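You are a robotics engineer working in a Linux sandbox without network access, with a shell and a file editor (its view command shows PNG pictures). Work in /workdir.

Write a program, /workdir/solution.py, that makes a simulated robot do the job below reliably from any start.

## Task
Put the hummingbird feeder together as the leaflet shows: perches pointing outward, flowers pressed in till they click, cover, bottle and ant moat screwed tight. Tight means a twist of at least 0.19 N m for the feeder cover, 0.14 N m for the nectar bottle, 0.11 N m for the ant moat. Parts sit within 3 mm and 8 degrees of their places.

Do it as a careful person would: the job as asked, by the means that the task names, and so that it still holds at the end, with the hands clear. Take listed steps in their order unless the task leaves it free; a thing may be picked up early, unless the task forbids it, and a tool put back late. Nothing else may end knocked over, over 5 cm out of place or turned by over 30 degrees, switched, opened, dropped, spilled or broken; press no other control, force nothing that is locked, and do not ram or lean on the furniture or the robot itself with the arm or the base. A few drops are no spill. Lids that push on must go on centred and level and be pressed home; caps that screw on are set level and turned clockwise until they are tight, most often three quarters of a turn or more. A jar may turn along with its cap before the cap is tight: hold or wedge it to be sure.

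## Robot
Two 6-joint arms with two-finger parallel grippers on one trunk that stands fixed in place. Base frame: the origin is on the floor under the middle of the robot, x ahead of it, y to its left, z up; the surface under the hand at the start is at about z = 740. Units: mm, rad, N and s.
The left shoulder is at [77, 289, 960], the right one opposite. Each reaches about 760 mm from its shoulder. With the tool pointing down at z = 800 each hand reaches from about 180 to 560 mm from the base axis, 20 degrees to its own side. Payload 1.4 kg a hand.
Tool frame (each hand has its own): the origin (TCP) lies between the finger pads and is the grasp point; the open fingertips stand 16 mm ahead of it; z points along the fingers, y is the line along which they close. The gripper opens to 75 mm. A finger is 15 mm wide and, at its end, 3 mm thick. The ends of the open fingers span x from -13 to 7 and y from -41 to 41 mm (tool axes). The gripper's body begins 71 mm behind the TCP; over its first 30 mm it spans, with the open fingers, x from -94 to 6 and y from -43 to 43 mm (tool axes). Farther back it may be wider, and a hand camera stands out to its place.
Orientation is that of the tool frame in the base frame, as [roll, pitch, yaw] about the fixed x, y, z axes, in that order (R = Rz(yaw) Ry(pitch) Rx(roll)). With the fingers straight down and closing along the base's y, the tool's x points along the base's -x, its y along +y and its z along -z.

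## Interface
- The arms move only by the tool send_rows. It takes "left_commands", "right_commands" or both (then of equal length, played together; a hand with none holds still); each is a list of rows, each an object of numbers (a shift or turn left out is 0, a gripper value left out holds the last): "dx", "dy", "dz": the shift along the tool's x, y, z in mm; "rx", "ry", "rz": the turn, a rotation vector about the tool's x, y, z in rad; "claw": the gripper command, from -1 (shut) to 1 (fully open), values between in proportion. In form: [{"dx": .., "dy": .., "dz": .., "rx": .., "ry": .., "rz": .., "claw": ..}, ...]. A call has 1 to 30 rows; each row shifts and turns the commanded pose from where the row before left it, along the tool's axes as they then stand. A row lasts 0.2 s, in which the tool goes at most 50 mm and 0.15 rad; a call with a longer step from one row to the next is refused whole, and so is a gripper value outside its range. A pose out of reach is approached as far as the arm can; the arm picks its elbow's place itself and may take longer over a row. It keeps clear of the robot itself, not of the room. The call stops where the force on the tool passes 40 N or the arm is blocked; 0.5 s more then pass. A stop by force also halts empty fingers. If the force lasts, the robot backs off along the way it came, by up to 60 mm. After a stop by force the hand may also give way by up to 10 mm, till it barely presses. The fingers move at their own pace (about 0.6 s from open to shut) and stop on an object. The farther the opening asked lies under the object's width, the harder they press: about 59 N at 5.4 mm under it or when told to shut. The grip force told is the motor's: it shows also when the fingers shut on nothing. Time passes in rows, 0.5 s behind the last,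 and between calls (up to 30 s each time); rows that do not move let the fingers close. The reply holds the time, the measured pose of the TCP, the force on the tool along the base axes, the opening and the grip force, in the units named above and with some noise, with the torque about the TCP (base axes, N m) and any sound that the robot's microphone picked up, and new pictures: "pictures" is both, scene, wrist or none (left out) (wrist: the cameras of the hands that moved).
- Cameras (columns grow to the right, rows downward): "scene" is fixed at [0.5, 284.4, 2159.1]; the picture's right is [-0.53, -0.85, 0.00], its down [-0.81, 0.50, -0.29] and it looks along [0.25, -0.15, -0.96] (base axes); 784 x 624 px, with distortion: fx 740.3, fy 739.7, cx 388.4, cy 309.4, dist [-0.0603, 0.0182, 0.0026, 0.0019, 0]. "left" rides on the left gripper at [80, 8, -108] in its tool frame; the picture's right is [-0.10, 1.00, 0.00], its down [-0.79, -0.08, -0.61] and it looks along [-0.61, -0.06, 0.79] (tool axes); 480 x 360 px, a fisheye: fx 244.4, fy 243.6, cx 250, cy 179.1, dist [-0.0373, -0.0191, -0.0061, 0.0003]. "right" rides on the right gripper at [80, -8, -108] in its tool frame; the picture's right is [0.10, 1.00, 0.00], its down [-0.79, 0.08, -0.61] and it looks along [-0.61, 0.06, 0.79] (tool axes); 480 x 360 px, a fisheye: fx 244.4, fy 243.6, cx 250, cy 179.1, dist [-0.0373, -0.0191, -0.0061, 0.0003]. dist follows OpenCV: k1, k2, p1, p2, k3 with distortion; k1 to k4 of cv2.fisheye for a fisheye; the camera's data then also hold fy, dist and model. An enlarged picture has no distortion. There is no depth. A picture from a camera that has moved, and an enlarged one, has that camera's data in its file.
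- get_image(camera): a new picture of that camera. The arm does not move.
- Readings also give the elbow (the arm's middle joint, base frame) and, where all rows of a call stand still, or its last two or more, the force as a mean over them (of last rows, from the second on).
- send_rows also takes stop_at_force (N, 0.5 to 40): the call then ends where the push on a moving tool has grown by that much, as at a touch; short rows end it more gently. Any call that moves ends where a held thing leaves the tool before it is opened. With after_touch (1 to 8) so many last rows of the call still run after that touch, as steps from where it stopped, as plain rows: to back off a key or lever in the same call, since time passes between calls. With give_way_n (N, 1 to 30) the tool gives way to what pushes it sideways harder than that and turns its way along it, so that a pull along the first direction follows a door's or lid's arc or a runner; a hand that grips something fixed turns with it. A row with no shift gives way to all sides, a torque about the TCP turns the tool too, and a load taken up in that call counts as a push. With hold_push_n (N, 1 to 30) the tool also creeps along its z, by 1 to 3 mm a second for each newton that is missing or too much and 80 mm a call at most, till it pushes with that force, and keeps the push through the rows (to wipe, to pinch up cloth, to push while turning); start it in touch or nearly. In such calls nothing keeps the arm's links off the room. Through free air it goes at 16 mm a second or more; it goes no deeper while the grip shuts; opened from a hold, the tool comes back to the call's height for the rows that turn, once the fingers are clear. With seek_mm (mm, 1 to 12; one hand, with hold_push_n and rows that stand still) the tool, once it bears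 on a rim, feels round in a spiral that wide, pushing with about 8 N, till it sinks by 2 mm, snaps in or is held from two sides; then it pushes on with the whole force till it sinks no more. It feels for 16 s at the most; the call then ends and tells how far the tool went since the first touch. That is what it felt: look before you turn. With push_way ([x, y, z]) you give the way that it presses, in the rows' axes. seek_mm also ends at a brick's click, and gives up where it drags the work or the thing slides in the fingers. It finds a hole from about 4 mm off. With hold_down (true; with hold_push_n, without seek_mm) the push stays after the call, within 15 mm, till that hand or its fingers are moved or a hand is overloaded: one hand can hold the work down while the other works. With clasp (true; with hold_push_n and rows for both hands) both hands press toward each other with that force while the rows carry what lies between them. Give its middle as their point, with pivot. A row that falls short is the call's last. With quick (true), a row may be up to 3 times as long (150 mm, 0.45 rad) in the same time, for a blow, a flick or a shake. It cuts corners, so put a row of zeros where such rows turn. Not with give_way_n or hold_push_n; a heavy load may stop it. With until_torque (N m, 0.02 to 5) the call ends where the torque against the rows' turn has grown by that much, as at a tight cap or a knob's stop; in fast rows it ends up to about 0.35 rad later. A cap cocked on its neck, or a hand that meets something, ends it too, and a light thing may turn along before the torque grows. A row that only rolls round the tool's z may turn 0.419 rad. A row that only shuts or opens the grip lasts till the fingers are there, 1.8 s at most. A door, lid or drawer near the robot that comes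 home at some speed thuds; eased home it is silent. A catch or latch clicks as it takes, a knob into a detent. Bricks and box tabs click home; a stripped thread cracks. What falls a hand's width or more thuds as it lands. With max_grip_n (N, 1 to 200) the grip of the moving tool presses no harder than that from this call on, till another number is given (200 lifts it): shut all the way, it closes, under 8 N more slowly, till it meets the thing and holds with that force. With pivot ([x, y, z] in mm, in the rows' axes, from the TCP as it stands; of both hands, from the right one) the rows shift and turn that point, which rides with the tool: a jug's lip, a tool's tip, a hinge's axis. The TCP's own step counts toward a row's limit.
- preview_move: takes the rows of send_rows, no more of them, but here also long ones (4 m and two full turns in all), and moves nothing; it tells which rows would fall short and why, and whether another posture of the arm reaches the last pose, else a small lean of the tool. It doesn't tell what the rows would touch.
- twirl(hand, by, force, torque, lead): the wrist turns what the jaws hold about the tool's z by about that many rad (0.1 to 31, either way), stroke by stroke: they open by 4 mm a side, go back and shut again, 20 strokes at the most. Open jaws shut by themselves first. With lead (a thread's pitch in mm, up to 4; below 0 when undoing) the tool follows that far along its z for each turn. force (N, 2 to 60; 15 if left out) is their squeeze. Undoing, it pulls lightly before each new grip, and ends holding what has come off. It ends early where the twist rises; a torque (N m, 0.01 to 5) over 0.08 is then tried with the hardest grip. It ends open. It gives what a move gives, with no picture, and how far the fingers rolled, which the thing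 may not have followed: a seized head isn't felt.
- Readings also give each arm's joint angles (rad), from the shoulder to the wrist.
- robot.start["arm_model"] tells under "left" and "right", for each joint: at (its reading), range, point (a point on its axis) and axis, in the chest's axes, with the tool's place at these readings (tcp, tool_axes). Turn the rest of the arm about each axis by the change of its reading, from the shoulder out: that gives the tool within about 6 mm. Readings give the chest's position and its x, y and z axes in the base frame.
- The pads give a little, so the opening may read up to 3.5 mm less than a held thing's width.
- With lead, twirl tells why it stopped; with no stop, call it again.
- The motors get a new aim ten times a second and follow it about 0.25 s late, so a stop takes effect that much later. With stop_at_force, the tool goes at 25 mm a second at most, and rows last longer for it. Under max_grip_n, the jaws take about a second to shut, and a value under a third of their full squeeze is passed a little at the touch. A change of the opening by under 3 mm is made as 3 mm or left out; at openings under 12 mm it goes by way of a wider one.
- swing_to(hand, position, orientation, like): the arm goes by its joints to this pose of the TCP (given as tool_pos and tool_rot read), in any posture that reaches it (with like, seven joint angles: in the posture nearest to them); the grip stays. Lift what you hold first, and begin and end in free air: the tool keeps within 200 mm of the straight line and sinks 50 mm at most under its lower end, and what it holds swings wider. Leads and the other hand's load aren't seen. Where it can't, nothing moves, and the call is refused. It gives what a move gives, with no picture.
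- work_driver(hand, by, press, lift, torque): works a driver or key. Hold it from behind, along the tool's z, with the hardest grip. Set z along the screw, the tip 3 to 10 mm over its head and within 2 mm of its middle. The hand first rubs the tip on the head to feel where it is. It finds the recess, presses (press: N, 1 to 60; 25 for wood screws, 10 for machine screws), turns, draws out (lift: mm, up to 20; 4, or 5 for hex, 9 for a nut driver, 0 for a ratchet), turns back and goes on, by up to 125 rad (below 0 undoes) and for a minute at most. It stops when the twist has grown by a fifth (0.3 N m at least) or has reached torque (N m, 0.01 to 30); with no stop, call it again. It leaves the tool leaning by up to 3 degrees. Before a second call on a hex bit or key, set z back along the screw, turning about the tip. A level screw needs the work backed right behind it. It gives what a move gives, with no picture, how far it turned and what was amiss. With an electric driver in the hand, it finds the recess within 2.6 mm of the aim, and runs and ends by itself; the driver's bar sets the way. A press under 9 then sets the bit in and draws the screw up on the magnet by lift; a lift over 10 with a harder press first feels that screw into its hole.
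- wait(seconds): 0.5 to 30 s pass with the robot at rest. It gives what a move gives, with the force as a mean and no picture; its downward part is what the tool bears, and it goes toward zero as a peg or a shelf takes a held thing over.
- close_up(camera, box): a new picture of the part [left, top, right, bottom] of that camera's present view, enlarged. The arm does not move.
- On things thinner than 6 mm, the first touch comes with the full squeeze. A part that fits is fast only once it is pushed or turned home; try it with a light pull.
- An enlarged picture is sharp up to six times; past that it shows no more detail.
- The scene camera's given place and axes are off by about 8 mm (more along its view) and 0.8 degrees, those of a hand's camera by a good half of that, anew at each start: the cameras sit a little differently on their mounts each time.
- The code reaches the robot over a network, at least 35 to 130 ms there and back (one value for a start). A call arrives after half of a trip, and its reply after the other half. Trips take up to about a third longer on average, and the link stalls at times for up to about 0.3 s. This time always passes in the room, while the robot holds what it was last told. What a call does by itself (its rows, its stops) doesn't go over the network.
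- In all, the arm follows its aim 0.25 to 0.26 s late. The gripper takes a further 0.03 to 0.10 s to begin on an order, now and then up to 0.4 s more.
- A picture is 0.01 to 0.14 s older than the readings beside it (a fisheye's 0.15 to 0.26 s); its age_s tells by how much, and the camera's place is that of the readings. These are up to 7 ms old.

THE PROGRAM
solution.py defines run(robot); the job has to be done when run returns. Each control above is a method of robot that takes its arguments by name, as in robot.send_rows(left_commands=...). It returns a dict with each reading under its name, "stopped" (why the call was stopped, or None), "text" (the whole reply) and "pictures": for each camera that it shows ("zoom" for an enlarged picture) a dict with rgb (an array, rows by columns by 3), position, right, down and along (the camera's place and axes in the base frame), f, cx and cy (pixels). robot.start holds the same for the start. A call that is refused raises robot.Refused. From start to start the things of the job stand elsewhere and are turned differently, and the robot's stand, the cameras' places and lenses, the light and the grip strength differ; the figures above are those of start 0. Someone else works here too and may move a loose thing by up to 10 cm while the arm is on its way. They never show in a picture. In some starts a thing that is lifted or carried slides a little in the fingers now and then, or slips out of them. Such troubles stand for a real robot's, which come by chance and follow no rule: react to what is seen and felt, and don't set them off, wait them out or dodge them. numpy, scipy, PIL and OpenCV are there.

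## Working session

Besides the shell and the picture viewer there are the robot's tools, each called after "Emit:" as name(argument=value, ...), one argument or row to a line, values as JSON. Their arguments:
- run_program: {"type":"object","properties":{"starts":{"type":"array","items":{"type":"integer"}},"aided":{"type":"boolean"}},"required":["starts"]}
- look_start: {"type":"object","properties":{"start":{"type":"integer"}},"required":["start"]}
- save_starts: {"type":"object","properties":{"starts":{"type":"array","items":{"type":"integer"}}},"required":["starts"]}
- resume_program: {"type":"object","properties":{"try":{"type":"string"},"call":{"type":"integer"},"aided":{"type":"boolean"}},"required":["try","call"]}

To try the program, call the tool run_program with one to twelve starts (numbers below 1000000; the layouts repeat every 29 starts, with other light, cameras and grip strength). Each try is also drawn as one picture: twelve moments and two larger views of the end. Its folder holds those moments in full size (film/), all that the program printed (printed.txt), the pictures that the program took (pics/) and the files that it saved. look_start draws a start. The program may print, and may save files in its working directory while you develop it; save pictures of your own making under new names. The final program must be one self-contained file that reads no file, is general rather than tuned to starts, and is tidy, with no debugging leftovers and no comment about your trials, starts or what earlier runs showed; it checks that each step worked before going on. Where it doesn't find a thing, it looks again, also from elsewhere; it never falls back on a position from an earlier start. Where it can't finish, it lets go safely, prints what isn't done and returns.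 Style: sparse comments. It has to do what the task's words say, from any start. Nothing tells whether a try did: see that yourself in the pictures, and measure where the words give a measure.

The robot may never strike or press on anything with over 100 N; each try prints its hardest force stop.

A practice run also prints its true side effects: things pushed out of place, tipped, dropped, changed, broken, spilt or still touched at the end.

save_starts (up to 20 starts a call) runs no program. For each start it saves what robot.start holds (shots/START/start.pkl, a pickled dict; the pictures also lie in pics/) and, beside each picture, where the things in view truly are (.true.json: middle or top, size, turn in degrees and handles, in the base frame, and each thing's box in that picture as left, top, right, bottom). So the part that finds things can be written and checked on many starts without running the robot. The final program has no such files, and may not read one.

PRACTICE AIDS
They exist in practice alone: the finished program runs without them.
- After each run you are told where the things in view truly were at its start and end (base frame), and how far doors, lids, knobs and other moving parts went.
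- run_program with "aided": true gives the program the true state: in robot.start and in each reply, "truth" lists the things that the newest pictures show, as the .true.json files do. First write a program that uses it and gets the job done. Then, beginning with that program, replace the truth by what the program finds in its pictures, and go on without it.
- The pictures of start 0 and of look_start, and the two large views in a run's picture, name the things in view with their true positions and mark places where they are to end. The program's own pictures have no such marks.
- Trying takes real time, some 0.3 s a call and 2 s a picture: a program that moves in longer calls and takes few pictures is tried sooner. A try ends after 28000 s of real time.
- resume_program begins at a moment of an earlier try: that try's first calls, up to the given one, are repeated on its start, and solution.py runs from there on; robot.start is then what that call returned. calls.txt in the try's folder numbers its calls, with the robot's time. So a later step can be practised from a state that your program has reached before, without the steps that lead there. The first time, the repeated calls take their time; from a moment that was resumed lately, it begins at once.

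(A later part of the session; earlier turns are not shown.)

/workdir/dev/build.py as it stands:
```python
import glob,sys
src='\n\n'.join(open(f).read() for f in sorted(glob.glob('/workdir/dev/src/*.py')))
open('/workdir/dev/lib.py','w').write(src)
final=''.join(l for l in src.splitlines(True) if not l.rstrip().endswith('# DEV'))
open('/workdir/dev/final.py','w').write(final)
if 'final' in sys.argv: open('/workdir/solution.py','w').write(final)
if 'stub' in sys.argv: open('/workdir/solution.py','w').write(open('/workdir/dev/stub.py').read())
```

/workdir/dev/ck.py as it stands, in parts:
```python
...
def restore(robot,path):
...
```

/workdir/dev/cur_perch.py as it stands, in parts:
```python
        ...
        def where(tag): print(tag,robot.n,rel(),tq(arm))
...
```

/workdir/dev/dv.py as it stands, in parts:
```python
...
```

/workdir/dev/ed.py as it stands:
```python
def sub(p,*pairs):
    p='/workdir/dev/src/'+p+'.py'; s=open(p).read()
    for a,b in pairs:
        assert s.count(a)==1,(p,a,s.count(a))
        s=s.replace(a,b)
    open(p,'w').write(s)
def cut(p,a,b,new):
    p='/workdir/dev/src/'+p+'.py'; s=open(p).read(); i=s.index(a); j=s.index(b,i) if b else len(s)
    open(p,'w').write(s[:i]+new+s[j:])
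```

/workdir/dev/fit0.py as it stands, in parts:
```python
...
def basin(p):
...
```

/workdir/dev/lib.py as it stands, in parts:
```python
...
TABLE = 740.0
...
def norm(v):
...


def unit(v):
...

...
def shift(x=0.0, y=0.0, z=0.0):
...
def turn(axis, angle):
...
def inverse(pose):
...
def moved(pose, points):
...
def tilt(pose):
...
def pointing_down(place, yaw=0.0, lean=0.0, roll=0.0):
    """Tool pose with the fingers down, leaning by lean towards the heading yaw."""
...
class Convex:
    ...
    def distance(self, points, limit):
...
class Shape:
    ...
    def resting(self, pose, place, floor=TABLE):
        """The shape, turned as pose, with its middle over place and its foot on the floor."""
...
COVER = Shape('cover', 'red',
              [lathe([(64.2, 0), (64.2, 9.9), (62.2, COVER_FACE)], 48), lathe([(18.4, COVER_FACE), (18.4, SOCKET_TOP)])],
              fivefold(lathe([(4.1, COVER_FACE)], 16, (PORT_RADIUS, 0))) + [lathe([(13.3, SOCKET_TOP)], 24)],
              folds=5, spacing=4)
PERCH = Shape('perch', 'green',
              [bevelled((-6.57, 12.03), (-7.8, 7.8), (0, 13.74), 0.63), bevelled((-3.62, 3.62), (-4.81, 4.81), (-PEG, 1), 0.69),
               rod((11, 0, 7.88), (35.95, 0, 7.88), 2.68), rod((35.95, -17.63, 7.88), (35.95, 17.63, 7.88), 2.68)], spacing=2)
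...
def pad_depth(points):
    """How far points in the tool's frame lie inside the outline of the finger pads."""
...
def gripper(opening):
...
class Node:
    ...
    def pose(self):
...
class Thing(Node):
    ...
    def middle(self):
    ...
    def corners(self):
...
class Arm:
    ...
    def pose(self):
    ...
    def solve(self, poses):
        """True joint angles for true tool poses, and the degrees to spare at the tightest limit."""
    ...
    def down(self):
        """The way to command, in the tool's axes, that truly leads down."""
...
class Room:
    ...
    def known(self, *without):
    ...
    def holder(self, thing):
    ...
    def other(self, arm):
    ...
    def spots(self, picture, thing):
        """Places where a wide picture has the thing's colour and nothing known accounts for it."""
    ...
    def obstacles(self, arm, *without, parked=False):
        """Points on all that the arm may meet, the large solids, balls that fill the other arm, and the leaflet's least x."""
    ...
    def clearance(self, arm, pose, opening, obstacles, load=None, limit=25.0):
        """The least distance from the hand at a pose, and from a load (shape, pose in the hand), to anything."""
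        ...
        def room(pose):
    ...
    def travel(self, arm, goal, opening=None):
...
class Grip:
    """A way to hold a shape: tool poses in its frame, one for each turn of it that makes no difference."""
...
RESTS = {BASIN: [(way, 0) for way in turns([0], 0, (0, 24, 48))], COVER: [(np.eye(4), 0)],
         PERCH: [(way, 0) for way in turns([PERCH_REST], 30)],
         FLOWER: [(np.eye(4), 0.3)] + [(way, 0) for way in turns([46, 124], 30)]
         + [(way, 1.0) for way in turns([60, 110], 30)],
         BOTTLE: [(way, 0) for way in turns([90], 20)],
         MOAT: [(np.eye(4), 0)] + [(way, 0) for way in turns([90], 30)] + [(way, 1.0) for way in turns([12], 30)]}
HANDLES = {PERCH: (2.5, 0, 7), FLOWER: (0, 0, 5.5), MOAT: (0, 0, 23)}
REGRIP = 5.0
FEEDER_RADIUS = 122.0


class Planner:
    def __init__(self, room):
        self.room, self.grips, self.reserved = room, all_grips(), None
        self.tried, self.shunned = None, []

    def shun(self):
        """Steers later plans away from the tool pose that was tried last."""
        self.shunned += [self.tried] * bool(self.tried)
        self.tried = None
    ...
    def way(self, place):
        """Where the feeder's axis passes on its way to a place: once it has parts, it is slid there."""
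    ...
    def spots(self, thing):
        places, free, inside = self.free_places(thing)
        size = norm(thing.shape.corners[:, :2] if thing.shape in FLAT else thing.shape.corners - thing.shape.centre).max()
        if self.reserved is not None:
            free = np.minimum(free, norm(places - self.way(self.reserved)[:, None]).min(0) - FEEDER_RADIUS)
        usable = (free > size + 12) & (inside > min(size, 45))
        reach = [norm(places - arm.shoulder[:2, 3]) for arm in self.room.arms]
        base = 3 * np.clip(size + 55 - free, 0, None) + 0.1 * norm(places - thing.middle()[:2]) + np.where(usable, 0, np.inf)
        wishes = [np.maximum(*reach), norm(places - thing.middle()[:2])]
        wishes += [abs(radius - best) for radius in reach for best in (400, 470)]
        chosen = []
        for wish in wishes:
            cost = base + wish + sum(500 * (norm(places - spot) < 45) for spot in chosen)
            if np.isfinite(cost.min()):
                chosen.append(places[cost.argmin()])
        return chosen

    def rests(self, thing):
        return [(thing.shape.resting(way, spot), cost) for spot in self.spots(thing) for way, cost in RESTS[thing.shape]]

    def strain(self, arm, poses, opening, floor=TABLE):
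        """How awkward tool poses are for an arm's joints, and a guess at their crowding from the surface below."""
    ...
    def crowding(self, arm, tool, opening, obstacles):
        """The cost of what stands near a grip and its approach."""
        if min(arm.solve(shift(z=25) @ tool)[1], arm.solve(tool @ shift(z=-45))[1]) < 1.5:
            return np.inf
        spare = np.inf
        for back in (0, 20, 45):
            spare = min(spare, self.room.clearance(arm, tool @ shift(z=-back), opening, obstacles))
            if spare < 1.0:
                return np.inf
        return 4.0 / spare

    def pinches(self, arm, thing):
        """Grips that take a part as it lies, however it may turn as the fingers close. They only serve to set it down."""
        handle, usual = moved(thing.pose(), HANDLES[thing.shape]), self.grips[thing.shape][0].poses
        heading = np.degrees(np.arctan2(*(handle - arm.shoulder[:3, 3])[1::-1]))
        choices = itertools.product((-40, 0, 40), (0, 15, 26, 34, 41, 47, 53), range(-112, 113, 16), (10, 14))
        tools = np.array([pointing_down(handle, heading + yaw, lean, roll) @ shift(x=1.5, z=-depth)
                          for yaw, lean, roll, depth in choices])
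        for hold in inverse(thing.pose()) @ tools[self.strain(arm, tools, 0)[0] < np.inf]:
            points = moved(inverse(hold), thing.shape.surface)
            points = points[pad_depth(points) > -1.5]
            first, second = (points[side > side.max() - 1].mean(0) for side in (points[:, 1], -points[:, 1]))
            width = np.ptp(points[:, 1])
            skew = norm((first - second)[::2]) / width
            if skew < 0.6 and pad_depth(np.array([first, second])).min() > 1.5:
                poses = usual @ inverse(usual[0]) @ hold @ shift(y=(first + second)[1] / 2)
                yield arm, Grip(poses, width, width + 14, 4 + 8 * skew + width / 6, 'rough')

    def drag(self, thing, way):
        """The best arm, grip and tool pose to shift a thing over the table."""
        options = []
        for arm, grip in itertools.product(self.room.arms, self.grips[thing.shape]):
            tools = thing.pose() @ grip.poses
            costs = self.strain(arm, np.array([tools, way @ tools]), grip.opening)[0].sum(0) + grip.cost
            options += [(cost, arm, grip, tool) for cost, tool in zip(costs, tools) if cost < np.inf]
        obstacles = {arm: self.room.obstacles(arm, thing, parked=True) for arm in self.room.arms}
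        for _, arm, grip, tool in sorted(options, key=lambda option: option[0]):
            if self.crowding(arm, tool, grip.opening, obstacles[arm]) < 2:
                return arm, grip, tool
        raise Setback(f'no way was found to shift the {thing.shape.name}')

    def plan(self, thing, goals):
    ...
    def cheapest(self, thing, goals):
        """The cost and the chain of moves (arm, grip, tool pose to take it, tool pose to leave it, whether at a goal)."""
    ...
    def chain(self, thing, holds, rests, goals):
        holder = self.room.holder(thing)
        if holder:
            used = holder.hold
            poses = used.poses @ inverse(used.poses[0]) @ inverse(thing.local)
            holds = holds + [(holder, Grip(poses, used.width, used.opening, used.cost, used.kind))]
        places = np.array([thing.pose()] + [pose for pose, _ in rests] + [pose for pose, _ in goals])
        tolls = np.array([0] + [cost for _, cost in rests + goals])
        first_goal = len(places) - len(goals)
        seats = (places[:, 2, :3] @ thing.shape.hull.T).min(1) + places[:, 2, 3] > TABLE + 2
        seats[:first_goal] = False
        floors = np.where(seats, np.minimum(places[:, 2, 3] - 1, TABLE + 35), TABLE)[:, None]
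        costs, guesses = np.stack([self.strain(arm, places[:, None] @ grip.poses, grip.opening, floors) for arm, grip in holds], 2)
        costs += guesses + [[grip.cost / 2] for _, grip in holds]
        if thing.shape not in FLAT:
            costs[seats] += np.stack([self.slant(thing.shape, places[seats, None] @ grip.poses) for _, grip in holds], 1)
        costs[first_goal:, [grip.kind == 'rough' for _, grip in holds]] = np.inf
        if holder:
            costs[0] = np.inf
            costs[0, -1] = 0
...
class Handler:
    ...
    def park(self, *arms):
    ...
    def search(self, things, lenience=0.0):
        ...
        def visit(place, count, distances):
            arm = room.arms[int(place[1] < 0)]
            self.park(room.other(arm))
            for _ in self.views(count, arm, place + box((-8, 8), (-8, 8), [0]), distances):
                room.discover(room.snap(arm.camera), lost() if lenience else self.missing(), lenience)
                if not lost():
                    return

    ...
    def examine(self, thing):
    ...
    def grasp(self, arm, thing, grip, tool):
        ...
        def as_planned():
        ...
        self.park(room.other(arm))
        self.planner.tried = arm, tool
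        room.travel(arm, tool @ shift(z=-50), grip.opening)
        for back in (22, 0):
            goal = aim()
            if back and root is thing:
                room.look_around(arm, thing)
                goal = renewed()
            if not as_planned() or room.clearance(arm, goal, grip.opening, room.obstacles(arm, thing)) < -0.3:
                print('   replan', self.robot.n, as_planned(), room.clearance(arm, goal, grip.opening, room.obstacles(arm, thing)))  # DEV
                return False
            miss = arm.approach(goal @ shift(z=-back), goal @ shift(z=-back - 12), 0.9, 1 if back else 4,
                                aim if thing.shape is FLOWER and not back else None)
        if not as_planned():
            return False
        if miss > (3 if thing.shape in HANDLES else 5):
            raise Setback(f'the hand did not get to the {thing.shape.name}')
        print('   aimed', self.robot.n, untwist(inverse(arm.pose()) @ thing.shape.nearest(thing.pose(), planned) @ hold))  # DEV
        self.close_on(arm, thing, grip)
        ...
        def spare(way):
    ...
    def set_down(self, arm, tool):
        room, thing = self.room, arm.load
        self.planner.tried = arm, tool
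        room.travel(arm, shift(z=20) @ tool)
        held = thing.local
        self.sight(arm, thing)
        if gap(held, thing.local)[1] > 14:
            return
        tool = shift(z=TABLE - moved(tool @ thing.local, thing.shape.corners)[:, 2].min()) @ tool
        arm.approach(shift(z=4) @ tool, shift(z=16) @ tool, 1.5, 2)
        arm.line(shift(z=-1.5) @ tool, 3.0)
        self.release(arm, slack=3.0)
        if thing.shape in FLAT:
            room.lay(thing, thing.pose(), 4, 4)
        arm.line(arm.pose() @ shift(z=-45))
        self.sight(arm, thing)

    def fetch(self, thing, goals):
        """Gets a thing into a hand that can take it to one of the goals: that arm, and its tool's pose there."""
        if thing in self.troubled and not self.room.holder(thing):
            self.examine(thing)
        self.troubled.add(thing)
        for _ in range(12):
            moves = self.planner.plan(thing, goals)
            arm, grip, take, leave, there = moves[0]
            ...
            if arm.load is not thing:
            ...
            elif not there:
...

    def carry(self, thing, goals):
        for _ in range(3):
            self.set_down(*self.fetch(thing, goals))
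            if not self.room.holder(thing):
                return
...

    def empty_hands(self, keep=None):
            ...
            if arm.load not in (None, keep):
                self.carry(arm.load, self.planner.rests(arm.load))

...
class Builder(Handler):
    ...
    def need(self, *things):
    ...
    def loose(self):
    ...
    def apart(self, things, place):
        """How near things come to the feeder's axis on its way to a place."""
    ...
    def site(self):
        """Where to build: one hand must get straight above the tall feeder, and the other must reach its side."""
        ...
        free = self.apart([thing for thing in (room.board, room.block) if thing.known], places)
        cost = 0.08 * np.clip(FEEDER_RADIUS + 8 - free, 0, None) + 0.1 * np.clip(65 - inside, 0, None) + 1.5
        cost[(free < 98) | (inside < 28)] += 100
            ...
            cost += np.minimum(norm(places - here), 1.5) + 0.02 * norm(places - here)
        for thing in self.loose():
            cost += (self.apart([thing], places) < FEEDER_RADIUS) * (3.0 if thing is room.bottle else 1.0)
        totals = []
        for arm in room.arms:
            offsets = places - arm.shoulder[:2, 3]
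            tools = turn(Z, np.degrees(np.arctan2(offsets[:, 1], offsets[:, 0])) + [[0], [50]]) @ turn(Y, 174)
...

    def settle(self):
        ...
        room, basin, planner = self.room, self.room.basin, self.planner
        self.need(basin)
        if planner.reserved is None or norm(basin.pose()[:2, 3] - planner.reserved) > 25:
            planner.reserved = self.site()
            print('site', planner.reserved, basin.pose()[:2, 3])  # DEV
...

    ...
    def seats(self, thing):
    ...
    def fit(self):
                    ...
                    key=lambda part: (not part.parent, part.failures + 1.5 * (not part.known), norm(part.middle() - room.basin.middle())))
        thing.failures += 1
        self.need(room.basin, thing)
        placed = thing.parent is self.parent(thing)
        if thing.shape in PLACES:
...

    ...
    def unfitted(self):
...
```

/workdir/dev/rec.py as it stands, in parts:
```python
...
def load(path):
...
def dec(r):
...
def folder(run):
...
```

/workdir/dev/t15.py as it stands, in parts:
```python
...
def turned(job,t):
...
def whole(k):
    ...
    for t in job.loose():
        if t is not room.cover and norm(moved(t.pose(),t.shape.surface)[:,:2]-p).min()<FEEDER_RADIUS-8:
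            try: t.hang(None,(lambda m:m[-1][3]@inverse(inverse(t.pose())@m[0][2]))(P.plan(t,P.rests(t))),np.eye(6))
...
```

```bash
cd /workdir/dev; export OMP_NUM_THREADS=1; cat > t30.py <<'E'
from exp import *
import lib,sys,time,glob,collections
def cks(run): return sorted(int(p.split('_')[-1][:-4]) for p in glob.glob(folder(run)+'/ck_*.pkl'))
def why(job,t):
    P=job.planner; room=job.room
    print(t.shape.name,t.middle().round(1),'tilt',tilt(t.pose()).round(),'foot',t.corners()[:,2].min().round(1))
    for label,holds in (('usual',[(a,g) for a in room.arms for g in P.grips[t.shape]]),('pinch',[h for a in room.arms for h in P.pinches(a,t)] if t.shape in HANDLES else [])):
        ob={a:room.obstacles(a,t,parked=True) for a in room.arms}; n=collections.Counter(); good=[]; cl=[]
        for arm,grip in holds:
            tools=t.pose()@grip.poses
            for tool,s in zip(tools,P.strain(arm,tools,grip.opening)[0]):
                n['all']+=1
                if np.isfinite(s):
                    n['strain']+=1
                    if min(arm.solve(shift(z=25) @ tool)[1], arm.solve(tool @ shift(z=-45))[1])>=1.5: n['lift']+=1
                    cl.append(room.clearance(arm,tool,grip.opening,ob[arm]))
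                    if np.isfinite(P.crowding(arm,tool,grip.opening,ob[arm])): n['free']+=1; good.append((grip.kind,round(180-tilt(tool))))
        print('  ',label,len(holds),dict(n),np.sort(cl)[::-1][:4].round(1),good[:6])
    print('   spots',len(P.spots(t)))
if __name__=='__main__':
  for run in sys.argv[1:]:
    job=ck.restore(None,folder(run)+f'/ck_{cks(run)[-1]}.pkl'); room=job.room
    for t in job.unfitted()[:1]: why(job,t)
E
python t30.py 047_start23 047_start24; python calls.py 047_start24 p 400 300 302 308
```

```text
perch [766.8 246.4 745.6] tilt 27.0 foot 740.0
   usual 420 {'all': 420} [] []
   pinch 4 {'all': 4, 'strain': 1, 'lift': 1} [-12.2] []
   spots 6
perch [528.5 236.1 763.3] tilt 74.0 foot 749.7
   usual 420 {'all': 420, 'strain': 22, 'lift': 22, 'free': 4} [6.2 6.  5.7 4.8] [('rod', 16), ('rod', 24), ('rod', 40), ('rod', 27)]
   pinch 198 {'all': 198, 'strain': 114, 'lift': 114, 'free': 22} [10.9 10.2 10.1  9.2] [('rough', 15), ('rough', 15), ('rough', 15), ('rough', 26), ('rough', 26), ('rough', 26)]
   spots 6
```

View /workdir/pics/m.png

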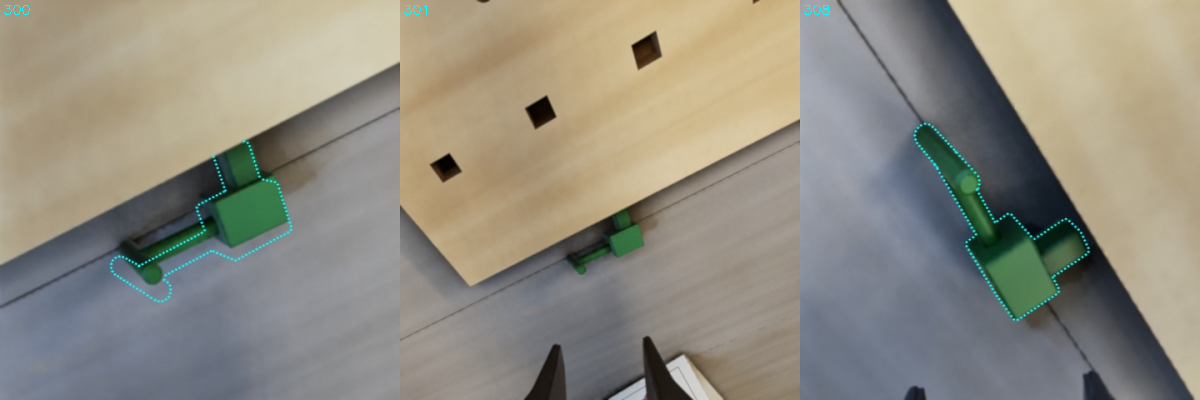

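```bash
cd /workdir/dev; export OMP_NUM_THREADS=1; cat > t31.py <<'E'
from t30 import *
job=ck.restore(None,folder('047_start23')+f'/ck_414.pkl'); room=job.room; P=job.planner; t=job.unfitted()[0]; arm=room.arms[0]
handle=moved(t.pose(),HANDLES[PERCH]); print(handle, 'yaw',yaw(t.pose()),'back',room.obstacles(arm,t)[3])
heading = np.degrees(np.arctan2(*(handle - arm.shoulder[:3, 3])[1::-1]))
for y in (-30,-15,0,15,30):
  for lean in (30,35,40,45,50,55):
    out=[]
    for roll in (-90,-60,-30,0,30,60,90):
        tool=pointing_down(handle,heading+y,lean,roll)@shift(x=1.5,z=-12)
        sp=arm.solve(tool)[1]; low=moved(tool,gripper(36).hull)[:,2].min()-TABLE
        out.append('%4.0f/%-3.0f'%(sp,low))
    print(y,lean,*out)
for a,g in P.pinches(arm,t):
    tool=t.pose()@g.poses[0]; print(g.width,180-tilt(tool),P.strain(arm,tool[None],g.opening)[0],[(o.shape.name,round(min(p.distance(moved(inverse(tool),moved(o.pose(),o.shape.surface)),25) for p in gripper(g.opening).pieces))) for o in room.known(t) if norm(o.middle()-handle)<260])
E
python t31.py | awk 'NR==1 || NR>=8'| head -32; python - <<'E'
from dv import *
from rec import *
import cv2
im=cv2.imread('/workdir/runs/047_start23/film.png'); print(im.shape)
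L=load(folder('047_start23')+'/rec.pkl'); p=dec(L[0][2])['pictures']['scene']['rgb']; cv2.imwrite('/workdir/pics/m.png',p[...,::-1])
E
```

```text
[759.05 241.04 756.98] yaw 34.4 back 797.4994032160512
-15 30  -48/3    -60/3    -66/6    -64/10   -56/6    -42/3    -27/3  
-15 35  -33/2    -45/2    -50/5    -48/10   -40/5    -27/2    -12/2  
-15 40  -20/1    -30/0    -35/4    -33/10   -24/4    -12/0      1/1  
-15 45   -8/-0   -17/-1   -21/3    -18/10   -10/3      2/-1    14/-0 
-15 50    3/-1    -5/-2    -7/2     -4/9      3/2     14/-2    19/-1 
-15 55   12/-2     6/-2     4/1      8/-1    15/1     25/-2    20/-2 
0 30  -34/3    -48/3    -58/6    -62/10   -58/6    -48/3    -33/3  
0 35  -19/2    -32/2    -42/5    -45/10   -42/5    -32/2    -18/2  
0 40   -5/1    -17/0    -26/4    -29/10   -26/4    -17/0     -5/1  
0 45    8/-0    -3/-1   -11/3    -14/10   -11/3     -3/-1     8/-0 
0 50   19/-1     9/-2     3/2     -1/9      3/2     10/-2    19/-1 
0 55   28/-2    20/-2    15/1     13/-1    15/1     21/-2    28/-2 
15 30  -27/3    -42/3    -56/6    -64/10   -66/6    -60/3    -47/3  
15 35  -12/2    -27/2    -40/5    -48/10   -50/5    -44/2    -33/2  
15 40    1/1    -12/0    -24/4    -33/10   -35/4    -30/0    -20/1  
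15 45   14/-0     2/-1   -10/3    -18/10   -20/3    -17/-1    -8/-0 
15 50   18/-1    14/-2     3/2     -4/9     -7/2     -5/-2     3/-1 
15 55   19/-2    25/-2    15/1      8/-1     5/1      6/-2    12/-2 
30 30  -29/3    -44/3    -59/6    -72/10   -78/6    -76/3    -67/3  
30 35  -15/2    -29/2    -45/5    -57/10   -64/5    -63/2    -55/2  
30 40   -3/1    -16/0    -31/4    -43/10   -50/4    -50/0    -43/1  
30 45    3/-0    -4/-1   -18/3    -30/10   -37/3    -38/-1   -33/-0 
30 50    5/-1     8/-2    -5/2    -17/9    -25/2    -27/-2   -23/-1 
30 55    6/-2    18/-2     6/1     -6/-1   -15/1    -18/-2   -15/-2 
28.46374031355567 47.0 [inf] [('board', 25), ('flower', 25), ('flower', 0)]
28.461132430849677 52.999999999999986 [inf] [('board', 25), ('flower', 25), ('flower', 25)]
25.135218150654616 52.999999999999986 [2.49] [('board', -12), ('flower', 25), ('flower', 25)]
27.517363253890935 52.999999999999986 [inf] [('board', 18), ('flower', 25), ('flower', -6)]
(1000, 1280, 3)
```

View /workdir/pics/m.png

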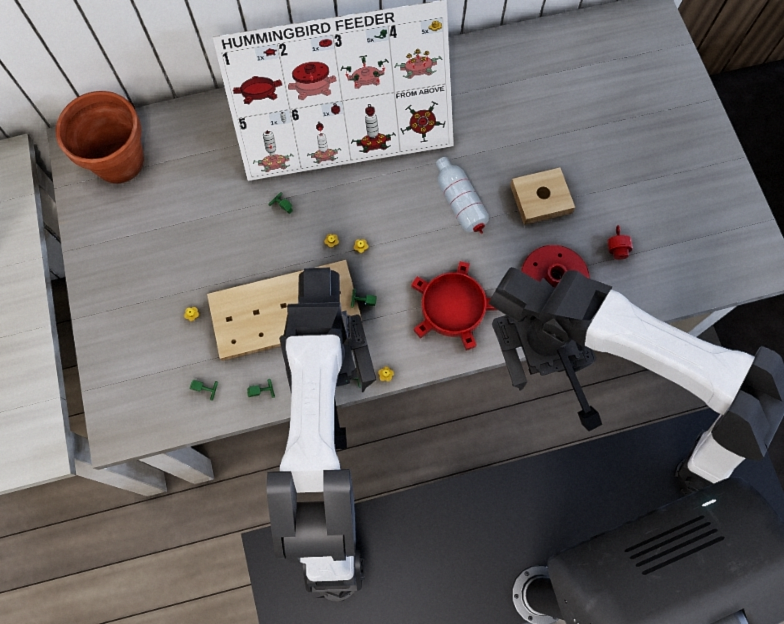

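```bash
cd /workdir/dev; export OMP_NUM_THREADS=1; cat > /tmp/e4.py <<'E'
from ed import *
cut('g_plan',"    def pinches(self","    def drag(",'''    def pinches(self, arm, thing):
        """Grips that take a part as it lies, however it may turn as the fingers close. They only serve to set it down."""
        handle, usual = moved(thing.pose(), HANDLES[thing.shape]), self.grips[thing.shape][0].poses
        heading = np.degrees(np.arctan2(*(handle - arm.shoulder[:3, 3])[1::-1]))
        yaw, lean, roll, aside, depth = np.random.default_rng(0).uniform((-55, 0, -118, -1, 9), (55, 62, 118, 4, 15), (20000, 5)).T
        tools = pointing_down(handle, heading + yaw, lean, roll)
        tools[..., 3] += aside[:, None] * tools[..., 0] - depth[:, None] * tools[..., 2]
        for hold in inverse(thing.pose()) @ tools[self.strain(arm, tools, 24)[0] < np.inf][:700]:
            points = moved(inverse(hold), thing.shape.surface)
            points = points[pad_depth(points) > -1.5]
            first, second = (points[side > side.max() - 1].mean(0) for side in (points[:, 1], -points[:, 1]))
            width = np.ptp(points[:, 1])
            skew = norm((first - second)[::2]) / width
            if skew < 0.6 and pad_depth(np.array([first, second])).min() > 1.5:
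                poses = usual @ inverse(usual[0]) @ hold @ shift(y=(first + second)[1] / 2)
                yield arm, Grip(poses, width, width + 10, 4 + 8 * skew + width / 6, 'rough')

''')
sub('g_plan',
 ("""        return [(thing.shape.resting(way, spot), cost) for spot in self.spots(thing) for way, cost in RESTS[thing.shape]]
""","""        \"\"\"Poses to set a thing down in, with their costs. A small one may also stay turned as it is.\"\"\"
        ways, arm = [(way, TABLE, cost) for way, cost in RESTS[thing.shape]], self.room.holder(thing)
        if thing.shape in HANDLES:
            drop = thing.corners()[:, 2].min() - moved(arm.pose(), gripper(arm.hold.opening).hull)[:, 2].min() if arm else -9
            ways += [(turn(Z, yaw) @ thing.pose(), TABLE + np.clip(drop + 3, 0, 12), 4.0 if arm else 1.0) for yaw in range(0, 360, 30)]
        return [(thing.shape.resting(way, spot, floor), cost) for spot in self.spots(thing) for way, floor, cost in ways]
"""),
 ("""        seats = (places[:, 2, :3] @ thing.shape.hull.T).min(1) + places[:, 2, 3] > TABLE + 2
        seats[:first_goal] = False
""","""        seats = norm(places[:, :2, 3] - self.room.basin.pose()[:2, 3]) < 80 * (thing is not self.room.basin)
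        seats[:first_goal] = False
"""),
 ("""            if spare < 1.0:
                return np.inf
        return 4.0 / spare
""","""            if spare < -0.5:
                return np.inf
        return 4.0 / spare if spare > 1 else 12 - 8 * spare
"""),
 ("""free = np.minimum(free, norm(places - self.way(self.reserved)[:, None]).min(0) - FEEDER_RADIUS)""",
  """free = np.minimum(free, norm(places - self.way(self.reserved)[:, None]).min(0) - feeder_radius(thing))"""),
 ("""class Planner:""","""def feeder_radius(thing):
    \"\"\"How far from the feeder's axis a loose thing has to lie; the cover goes on before the perches.\"\"\"
    return 95.0 if thing.shape is COVER else 122.0


class Planner:"""),
 ("FEEDER_RADIUS = 122.0\n",""))
sub('h_job',
 ("""        tool = shift(z=TABLE - moved(tool @ thing.local, thing.shape.corners)[:, 2].min()) @ tool
""","""        tips = moved(tool, gripper(arm.hold.opening).hull) - (0, 0, 2.5)
        tool = shift(z=TABLE - np.vstack([moved(tool @ thing.local, thing.shape.corners), tips])[:, 2].min()) @ tool
"""),
 ("""            if not as_planned() or room.clearance(arm, goal, grip.opening, room.obstacles(arm, thing)) < -0.3:
                print('   replan', self.robot.n, as_planned(), room.clearance(arm, goal, grip.opening, room.obstacles(arm, thing)))  # DEV
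""","""            if not as_planned() or spare(goal) < least:
                print('   replan', self.robot.n, as_planned(), spare(goal), least)  # DEV
"""),
 ("""        self.park(room.other(arm))
        self.planner.tried = arm, tool
        room.travel(arm, tool @ shift(z=-50), grip.opening)
""","""        def spare(pose):
            return room.clearance(arm, pose, grip.opening, room.obstacles(arm, thing))

        self.park(room.other(arm))
        self.planner.tried, least = (arm, tool), min(spare(tool), 1.5) - 1.3
        room.travel(arm, tool @ shift(z=-50), grip.opening)
"""))
sub('i_feeder',
 ("0.08 * np.clip(FEEDER_RADIUS + 8 - free, 0, None)","0.08 * np.clip(130 - free, 0, None)"),
 ("""            cost += (self.apart([thing], places) < FEEDER_RADIUS) * (3.0 if thing is room.bottle else 1.0)
""","""            toll = 25.0 if thing in self.troubled else 3.0 if thing is room.bottle else 1.0
            cost += toll * (self.apart([thing], places) < feeder_radius(thing))
"""),
 ("""        self.need(basin)
        if planner.reserved is None or norm(basin.pose()[:2, 3] - planner.reserved) > 25:
""","""
        def in_the_way():
            return [thing for thing in self.loose() if self.apart([thing], planner.reserved) < feeder_radius(thing) - 8]

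        self.need(basin)
        if (planner.reserved is None or norm(basin.pose()[:2, 3] - planner.reserved) > 25
                or any(thing in self.troubled and thing.failures > 3 for thing in in_the_way())):
"""),
 ("""        for thing in self.loose():
            if self.apart([thing], place) < FEEDER_RADIUS - 8:
                self.empty_hands()
                self.carry(thing, planner.rests(thing))
""","""        for thing in in_the_way():
            self.empty_hands()
            self.carry(thing)
"""),
 ("toll = 25.0 if thing in self.troubled else","toll = 25.0 if thing in self.troubled and thing.failures > 3 else"))
sub('h_job',
 ("""    def carry(self, thing, goals):
        for _ in range(3):
            self.set_down(*self.fetch(thing, goals))
""","""    def carry(self, thing, goals=None):
        \"\"\"Sets a thing down at one of the goals, or else on any free spot.\"\"\"
        for _ in range(3):
            self.set_down(*self.fetch(thing, goals))
"""),
 ("self.carry(arm.load, self.planner.rests(arm.load))","self.carry(arm.load)"),
 ("moves = self.planner.plan(thing, goals)","moves = self.planner.plan(thing, goals or self.planner.rests(thing))"),
 ("""            self.examine(thing)
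        self.troubled.add(thing)""","""            thing.failures += 1
            self.examine(thing)
        self.troubled.add(thing)"""))
E
python - < /tmp/e4.py; python build.py; sed -i 's/FEEDER_RADIUS-8/feeder_radius(t)-8/; s/if t is not room.cover and /if /' t15.py; cat >> t30.py <<'E'
E
cat > t32.py <<'E'
from t30 import *
for run in sys.argv[1:]:
    job=ck.restore(None,folder(run)+f'/ck_{cks(run)[-1]}.pkl'); room=job.room; t=job.unfitted()[0]
    if t is room.cover: job.planner.reserved=job.site(); print(job.planner.reserved, job.apart([t],job.planner.reserved)); goals=job.planner.rests(t)
    else: goals=job.seats(t)
    why(job,t); t0=time.time(); c,moves=job.planner.cheapest(t,goals)
    print(round(c,1),[(m[0].side, m[1].kind, round(180 - tilt(m[2])), round(180 - tilt(m[3])), m[3][:3, 3].round()) for m in moves or []],round(time.time()-t0,1),'s')
E
python t32.py 047_start23 047_start24 047_start27
```

```text
perch [766.8 246.4 745.6] tilt 27.0 foot 740.0
   usual 420 {'all': 420} [] []
   pinch 133 {'all': 133, 'strain': 12, 'lift': 12, 'free': 9} [4.6 4.4 3.9 3.3] [('rough', 53), ('rough', 50), ('rough', 41), ('rough', 53), ('rough', 52), ('rough', 53)]
   spots 6
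26.3 [('left', 'rough', 53, 53, array([392.,  54., 766.])), ('right', 'main', 17, 10, array([ 515., -191.,  775.]))] 0.4 s
perch [528.5 236.1 763.3] tilt 74.0 foot 749.7
   usual 420 {'all': 420, 'strain': 22, 'lift': 22, 'free': 4} [6.2 6.  5.7 4.8] [('rod', 16), ('rod', 24), ('rod', 40), ('rod', 27)]
   pinch 274 {'all': 274, 'strain': 170, 'lift': 170, 'free': 30} [10.7  9.5  9.1  8.9] [('rough', 38), ('rough', 37), ('rough', 24), ('rough', 22), ('rough', 28), ('rough', 29)]
   spots 6
inf [] 0.9 s
[ 424.66 -173.32] 11.774494203301371
cover [ 430.7 -249.1  754.6] tilt 0.0 foot 740.0
   usual 22 {'all': 396, 'strain': 125, 'lift': 121, 'free': 121} [18. 18. 18. 18.] [('main', 50), ('main', 50), ('main', 50), ('main', 30), ('main', 30), ('main', 30)]
   pinch 0 {} [] []
   spots 0
inf [] 0.0 s
```

```bash
cd /workdir/dev; export OMP_NUM_THREADS=1; cat > /tmp/e5.py <<'E'
from ed import *
sub('g_plan',
 ("""        usable = (free > size + 12) & (inside > min(size, 45))
""","""        lack = np.maximum(np.maximum(size + 12 - free, (min(size, 45) - inside) / 4), 0)
"""),
 ("+ np.where(usable, 0, np.inf)","+ np.where(lack < 7, 60 * lack, np.inf)"))
E
python - < /tmp/e5.py; python build.py; python t32.py 047_start27; cat > t33.py <<'E'
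from t30 import *
from t15 import turned
job=ck.restore(None,folder('047_start24')+f'/ck_298.pkl'); room=job.room; t=job.unfitted()[0]
t0=time.time(); print(turned(job,t),time.time()-t0)
c,moves=job.planner.cheapest(t,job.seats(t)); print(round(c,1),[(m[0].side, m[1].kind, round(180 - tilt(m[2])), round(180 - tilt(m[3])), m[3][:3, 3].round()) for m in moves or []],round(time.time()-t0,1),'s')
job=ck.restore(None,folder('047_start24')+f'/ck_224.pkl'); room=job.room
for t in job.unfitted()[:3]:
  c,moves=job.planner.cheapest(t,job.seats(t)); print(t.middle().round(),round(c,1),[(m[0].side, m[1].kind, round(180 - tilt(m[2])), round(180 - tilt(m[3])), m[3][:3, 3].round()) for m in moves or []],round(time.time()-t0,1),'s')
E
python t33.py
```

```text
[ 424.66 -173.32] 11.774494203301371
cover [ 430.7 -249.1  754.6] tilt 0.0 foot 740.0
   usual 22 {'all': 396, 'strain': 125, 'lift': 121, 'free': 121} [18. 18. 18. 18.] [('main', 50), ('main', 50), ('main', 50), ('main', 30), ('main', 30), ('main', 30)]
   pinch 0 {} [] []
   spots 6
6.0 [('right', 'main', 0, 0, array([ 565., -275.,  771.]))] 0.0 s
True 7.001258134841919
27.4 [('left', 'rod', 16, 16, array([416., 503., 768.])), ('left', 'ends', 37, 47, array([397., 492., 771.])), ('left', 'main', 17, 10, array([403.,  -5., 775.]))] 7.7 s
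[351. 504. 747.] 8.0 [('left', 'main', 31, 10, array([321.,  47., 775.]))] 7.8 s
[600. 232. 746.] 14.6 [('left', 'main', 23, 23, array([424., 510., 767.])), ('left', 'main', 17, 10, array([389., -83., 775.]))] 8.1 s
[529. 237. 763.] 29.0 [('left', 'rod', 24, 24, array([430., 500., 767.])), ('left', 'ends', 48, 38, array([427., 504., 775.])), ('left', 'main', 37, 10, array([321.,  47., 775.]))] 8.9 s
```

```bash
cd /workdir/dev; export OMP_NUM_THREADS=1; f(){ ./seg $1 $2 $3 130 | grep -v look | awk '/over/{l=$0;next} {if(l)print l; l=""; print}' ; }; f 047_start28 740 1030 | cut -c1-110; python calls.py 047_start28 p 300 753 755 757 775 776 777 1010 1011
```

```text
 aimed 741 [ 1.08 -0.31 0.06 -0.22 0.15 -0.05]
 gripped 742 moat 44.4 44.2 0.0 [-4.2, 0.7, 2.9]
 plan 744 moat [('right', 'main', 39, 50, ([ 346., -128., 969.]))]
 over 775 [ 0.72 -0.14 0.37 -0.61 -1.36 -0.09]
 down 776 172.7 170.8 [-0.1, -2.2, 6.2] 
 nudged 777 172.5 
 over 802 [-0.55 0.58 -0.33 0.58 0.44 -0.14]
 down 803 174.8 170.8 [3.1, -2.5, 4.1] 
 nudged 804 174.7 
 over 821 [-0.63 -0.08 -0.33 0.1 0.5 -0.06]
 down 822 174.4 170.8 [0.2, -1.6, 4.5] 
 nudged 823 174.3 
 over 840 [ 0.27 -0.58 0.47 -0.59 -1.1 -0.23]
 down 841 172.3 170.8 [-0.4, -1.7, 6.9] 
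 nudged 842 172.1 
 over 867 [-0.41 -0.11 -0.18 0.5 0.7 -0.42]
 down 868 175.1 170.8 [-1.0, -0.4, 4.4] 
 nudged 869 175.0 
 over 886 [-0.06 -0.23 0.83 0.42 0.4 -0.23]
 down 887 174.6 170.8 [-0.9, -1.2, 4.6] 
 nudged 888 174.5 
 over 917 [-0.14 0.48 -1.34 -0.09 0.27 -0. ]
 down 918 174.2 170.8 [-0.7, -0.8, 3.7] 
 nudged 919 174.2 
 over 948 [-0.42 0.2 0.25 0.1 0.48 -0.02]
 down 949 174.4 170.8 [-0.8, -0.7, 5.2] 
 nudged 950 174.4 
 over 971 [-0.67 -0.31 -0.25 0.15 0.3 -0.44]
 down 972 173.4 170.8 [-1.2, -1.9, 4.4] 
 nudged 973 173.4 
SETBACK 974 the moat did not go in
 plan 976 moat [('right', 'main', 53, 52, ([ 343., -118., 968.]))]
 over 1012 [-0.27 0.19 -0.54 0.26 -0.09 -0.07]
 down 1013 167.0 170.8 [-0.6, 0.9, 1.9] 
 down 1014 166.9 170.1 [-1.1, -2.3, 3.4] 
 gripped 1027 moat 44.3 44.2 0 [-0.7, 0.2, 1.2]
```

View /workdir/pics/m.png

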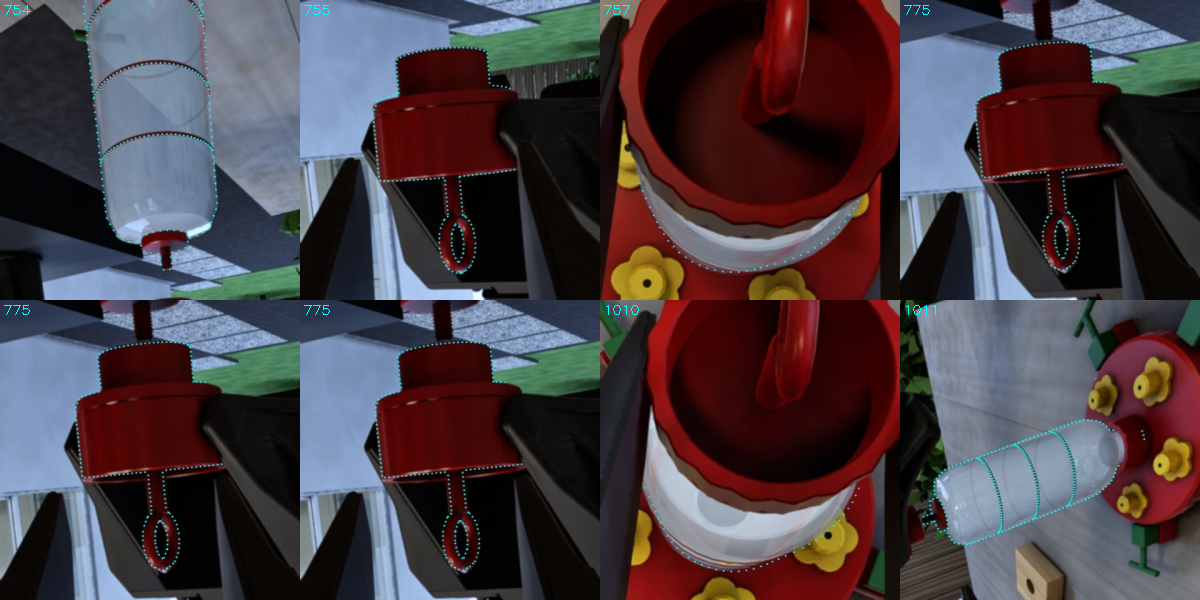

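```bash
cd /workdir/dev; export OMP_NUM_THREADS=1; cat > t34.py <<'E'
from exp import *
import sys,re
run=sys.argv[1]; name=sys.argv[2]; a,b=int(sys.argv[3]),int(sys.argv[4])
L=load(folder(run)+'/rec.pkl'); log=open(folder(run)+'/log.txt').read().split('\n')
last={}
overs={int(l.split()[1]):l for l in log if l.strip().startswith('over')}
downs={int(l.split()[1]):l for l in log if l.strip().startswith('down')}
prev=None
for n in range(b):
    r=L[n][2]
    if 'truth' in r and r['truth']:
        for t in r['truth']: last[t['name']]=t
    if L[n][0]=='close_up': 
        last[L[n][1]['camera']]=dec(r)['pictures']['zoom'] if n>a-30 else None
    if n>=a and n+1 in downs and n in overs:
        m=[t for k,t in last.items() if name in k][0]; base=[t for k,t in last.items() if ('nectar' if name=='moat' else 'cover') in k][0]
        d=np.array(m['centre'])-base['centre']
        s=''
        for cam in ('left','right'):
            v=np.array(m['centre'])-last[cam]['position']; u=unit(v[:2]); s+=' %s az %.0f el %.0f along %.1f across %.1f'%(cam[0],np.degrees(np.arctan2(u[1],u[0])),np.degrees(np.arcsin(-unit(v)[2])),d[:2]@u,np.cross(np.r_[u,0],np.r_[d[:2],0])[2])
        print(n,d.round(1),'tilt',m.get('tilt'),s,downs[n+1].split()[2])
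print(m)
E
python t34.py 047_start28 moat 740 1020; python t34.py 047_start7 moat 790 1150 | cut -c1-150;  python t34.py 047_start26 nectar 630 950 | cut -c1-150
```

```text
775 [  2.   4. 125.] tilt 3  l az -118 el 1 along -4.5 across -0.1 r az 67 el 76 along 4.5 across -0.3 172.7
802 [  2.   2. 123.] tilt 2  l az -118 el 2 along -2.7 across 0.8 r az 69 el 71 along 2.6 across -1.1 174.8
821 [  2.   2. 123.] tilt 1  l az -118 el 2 along -2.7 across 0.8 r az 68 el 72 along 2.6 across -1.1 174.4
840 [  2.   2. 124.] tilt 4  l az -118 el 1 along -2.7 across 0.8 r az 69 el 77 along 2.6 across -1.1 172.3
867 [  2.   4. 123.] tilt 2  l az -119 el 2 along -4.5 across -0.2 r az 69 el 70 along 4.5 across -0.4 175.1
886 [  1.   2. 124.] tilt 1  l az -119 el 1 along -2.2 across -0.1 r az 69 el 71 along 2.2 across -0.2 174.6
917 [  2.   4. 122.] tilt 1  l az -119 el 2 along -4.5 across -0.2 r az 70 el 72 along 4.4 across -0.5 174.2
948 [  0.   4. 124.] tilt 1  l az -119 el 1 along -3.5 across -2.0 r az 69 el 71 along 3.7 across 1.5 174.4
971 [  3.   1. 124.] tilt 1  l az -118 el 1 along -2.3 across 2.2 r az 68 el 72 along 2.1 across -2.4 173.4
1012 [  1.  -1. 124.] tilt 1  l az -65 el 2 along 1.3 across 0.5 r az -46 el 72 along 1.4 across 0.0 167.0
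{'name': 'ant moat', 'centre': [360.0, -118.0, 984.0], 'size': [45.0, 45.0, 67.0], 'yaw': 154.0, 'tilt': 1, 'foot_top_z': [950.0, 1018.0]}
823 [  1.   3. 125.] tilt 1  l az -112 el 2 along -3.2 across -0.2 r az 78 el 75 along 3.1 across -0.3 173.5
842 [  2.   2. 124.] tilt 2  l az -111 el 2 along -2.6 across 1.1 r az 75 el 74 along 2.4 across -1.4 174.0
885 [  2.   2. 124.] tilt 0  l az -111 el 2 along -2.6 across 1.1 r az 76 el 76 along 2.4 across -1.5 172.8
912 [  1.   0. 123.] tilt 1  l az -111 el 2 along -0.4 across 0.9 r az 75 el 74 along 0.3 across -1.0 172.5
939 [  2.   2. 124.] tilt 0  l az -112 el 2 along -2.6 across 1.1 r az 73 el 75 along 2.5 across -1.3 172.6
966 [  2.   2. 123.] tilt 1  l az -112 el 2 along -2.6 across 1.1 r az 72 el 75 along 2.5 across -1.3 174.2
989 [ -1.   2. 124.] tilt 1  l az -113 el 2 along -1.5 across -1.7 r az 73 el 75 along 1.6 across 1.5 173.6
1008 [  2.   1. 125.] tilt 1  l az -112 el 2 along -1.7 across 1.5 r az 72 el 74 along 1.6 across -1.6 172.9
1027 [  0.   3. 123.] tilt 1  l az -113 el 2 along -2.8 across -1.2 r az 74 el 75 along 2.9 across 0.8 173.8
1063 [  0.  -1. 125.] tilt 3  l az -62 el 4 along 0.9 across -0.5 r az -58 el 70 along 0.8 across -0.5 171.4
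1086 [ -1.   0. 125.] tilt 3  l az -62 el 4 along -0.5 across -0.9 r az -55 el 70 along -0.6 across -0.8 171.0
{'name': 'ant moat', 'centre': [374.0, -73.0, 985.0], 'size': [45.0, 45.0, 67.0], 'yaw': 153.0, 'tilt': 3, 'foot_top_z': [950.0, 1020.0]}
686 [ -4.   5. 109.] tilt 1  l az -58 el -10 along -6.4 across -0.8 r az -86 el 84 along -5.3 across -3.6 27.9
705 [ -4.   7. 108.] tilt 1  l az -58 el -10 along -8.1 across 0.3 r az -85 el 84 along -7.3 across -3.4 27.7
732 [ -4.   7. 109.] tilt 1  l az -58 el -10 along -8.1 across 0.3 r az -80 el 83 along -7.6 across -2.7 27.4
755 [ -4.   7. 110.] tilt 1  l az -58 el -10 along -8.1 across 0.3 r az -77 el 83 along -7.7 across -2.4 27.6
778 [ -4.   6. 108.] tilt 1  l az -58 el -10 along -7.2 across -0.3 r az -80 el 84 along -6.6 across -2.9 26.7
801 [ -5.   9. 110.] tilt 1  l az -58 el -10 along -10.3 across 0.5 r az -73 el 83 along -10.1 across -2.2 27.2
828 [ -5.   7. 110.] tilt 1  l az -58 el -10 along -8.6 across -0.6 r az -74 el 83 along -8.1 across -2.9 26.8
863 [ -4.   9. 109.] tilt 1  l az -58 el -10 along -9.8 across 1.4 r az -75 el 83 along -9.7 across -1.5 26.7
882 [ -7.   9. 110.] tilt 1  l az -59 el -10 along -11.3 across -1.3 r az -75 el 83 along -10.5 across -4.5 26.9
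929 [ -1.  -1. 106.] tilt 0  l az -110 el -7 along 1.3 across -0.6 r az 65 el 85 along -1.3 across 0.5 23.4
{'name': 'nectar bottle', 'centre': [402.0, -106.0, 882.0], 'size': [56.0, 56.0, 174.0], 'yaw': -54.0, 'tilt': 0, 'foot_top_z': [795.0, 970.0]}
```

```bash
cd /workdir/dev; cat rp.py; cat rec.py
```

```text
from exp import *
import glob,sys
class R2(Replay):
    def __getattr__(s,name):
        if name=='i': raise AttributeError
        def call(**kw):
            s.i+=1; s.n+=1
            if s.i>=len(s.log) or s.log[s.i][0]!=name: raise EOFError(f'diverged at {s.n}: {name}')
            return dec(s.log[s.i][2])
        return call
def replay(run,at=None):
    """robot that replays run from absolute call number at"""
    d=folder(run); r=R2(d+'/rec.pkl')
    try: off=int(open(d+'/offset').read())
    except Exception: off=0
    r.i=(at-off) if at else 0; r.n=off+r.i
    return r
def frames(e):
    out={}; tb=e.__traceback__
    while tb: out[tb.tb_frame.f_code.co_name]=tb.tb_frame.f_locals; tb=tb.tb_next
    return out
import os; os.makedirs('/tmp/w',exist_ok=True); os.chdir('/tmp/w')
import pickle, time, numpy as np, cv2
class Capped(BaseException): pass
class Rec:
    cap=1200
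    def __init__(s,robot): s.robot=robot; s.start=robot.start; s.Refused=robot.Refused; s.n=0; s.f=open('rec.pkl','wb'); s.put('start',{},robot.start); s.truth=None
    def put(s,name,kw,r):
        r=dict(r)
        if 'pictures' in r and r['pictures']: r['pictures']={k:{**v,'rgb':cv2.imencode('.png',v['rgb'])[1]} for k,v in r['pictures'].items()}
        pickle.dump((name,kw,r),s.f); s.f.flush()
    def __getattr__(s,name):
        f=getattr(s.robot,name)
        def call(**kw):
            if s.n>s.cap: raise Capped()
            r=f(**kw); s.n+=1; s.put(name,kw,r)
            if r.get('truth'): s.truth=r['truth']
            return r
        return call
def load(path):
    out=[]; f=open(path,'rb')
    while True:
        try: n,kw,r=pickle.load(f)
        except EOFError: return out
        out.append((n,kw,r))
def dec(r):
    r=dict(r)
    if r.get('pictures'): r['pictures']={k:{**v,'rgb':cv2.imdecode(v['rgb'],-1)} for k,v in r['pictures'].items()}
    return r
class Replay:
    class Refused(Exception): pass
    def __init__(s,path): s.log=load(path); s.start=dec(s.log[0][2]); s.n=0; s.truth=None
    def __getattr__(s,name):
        def call(**kw):
            s.n+=1
            if s.n>=len(s.log) or s.log[s.n][0]!=name: raise EOFError(f'diverged at {s.n}: {name}')
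            return dec(s.log[s.n][2])
        return call
def folder(run):
    import os,glob
    d=f'/workdir/runs/{run}'
    return d if os.path.isdir(d) else sorted(glob.glob(d+'*'))[0]
```

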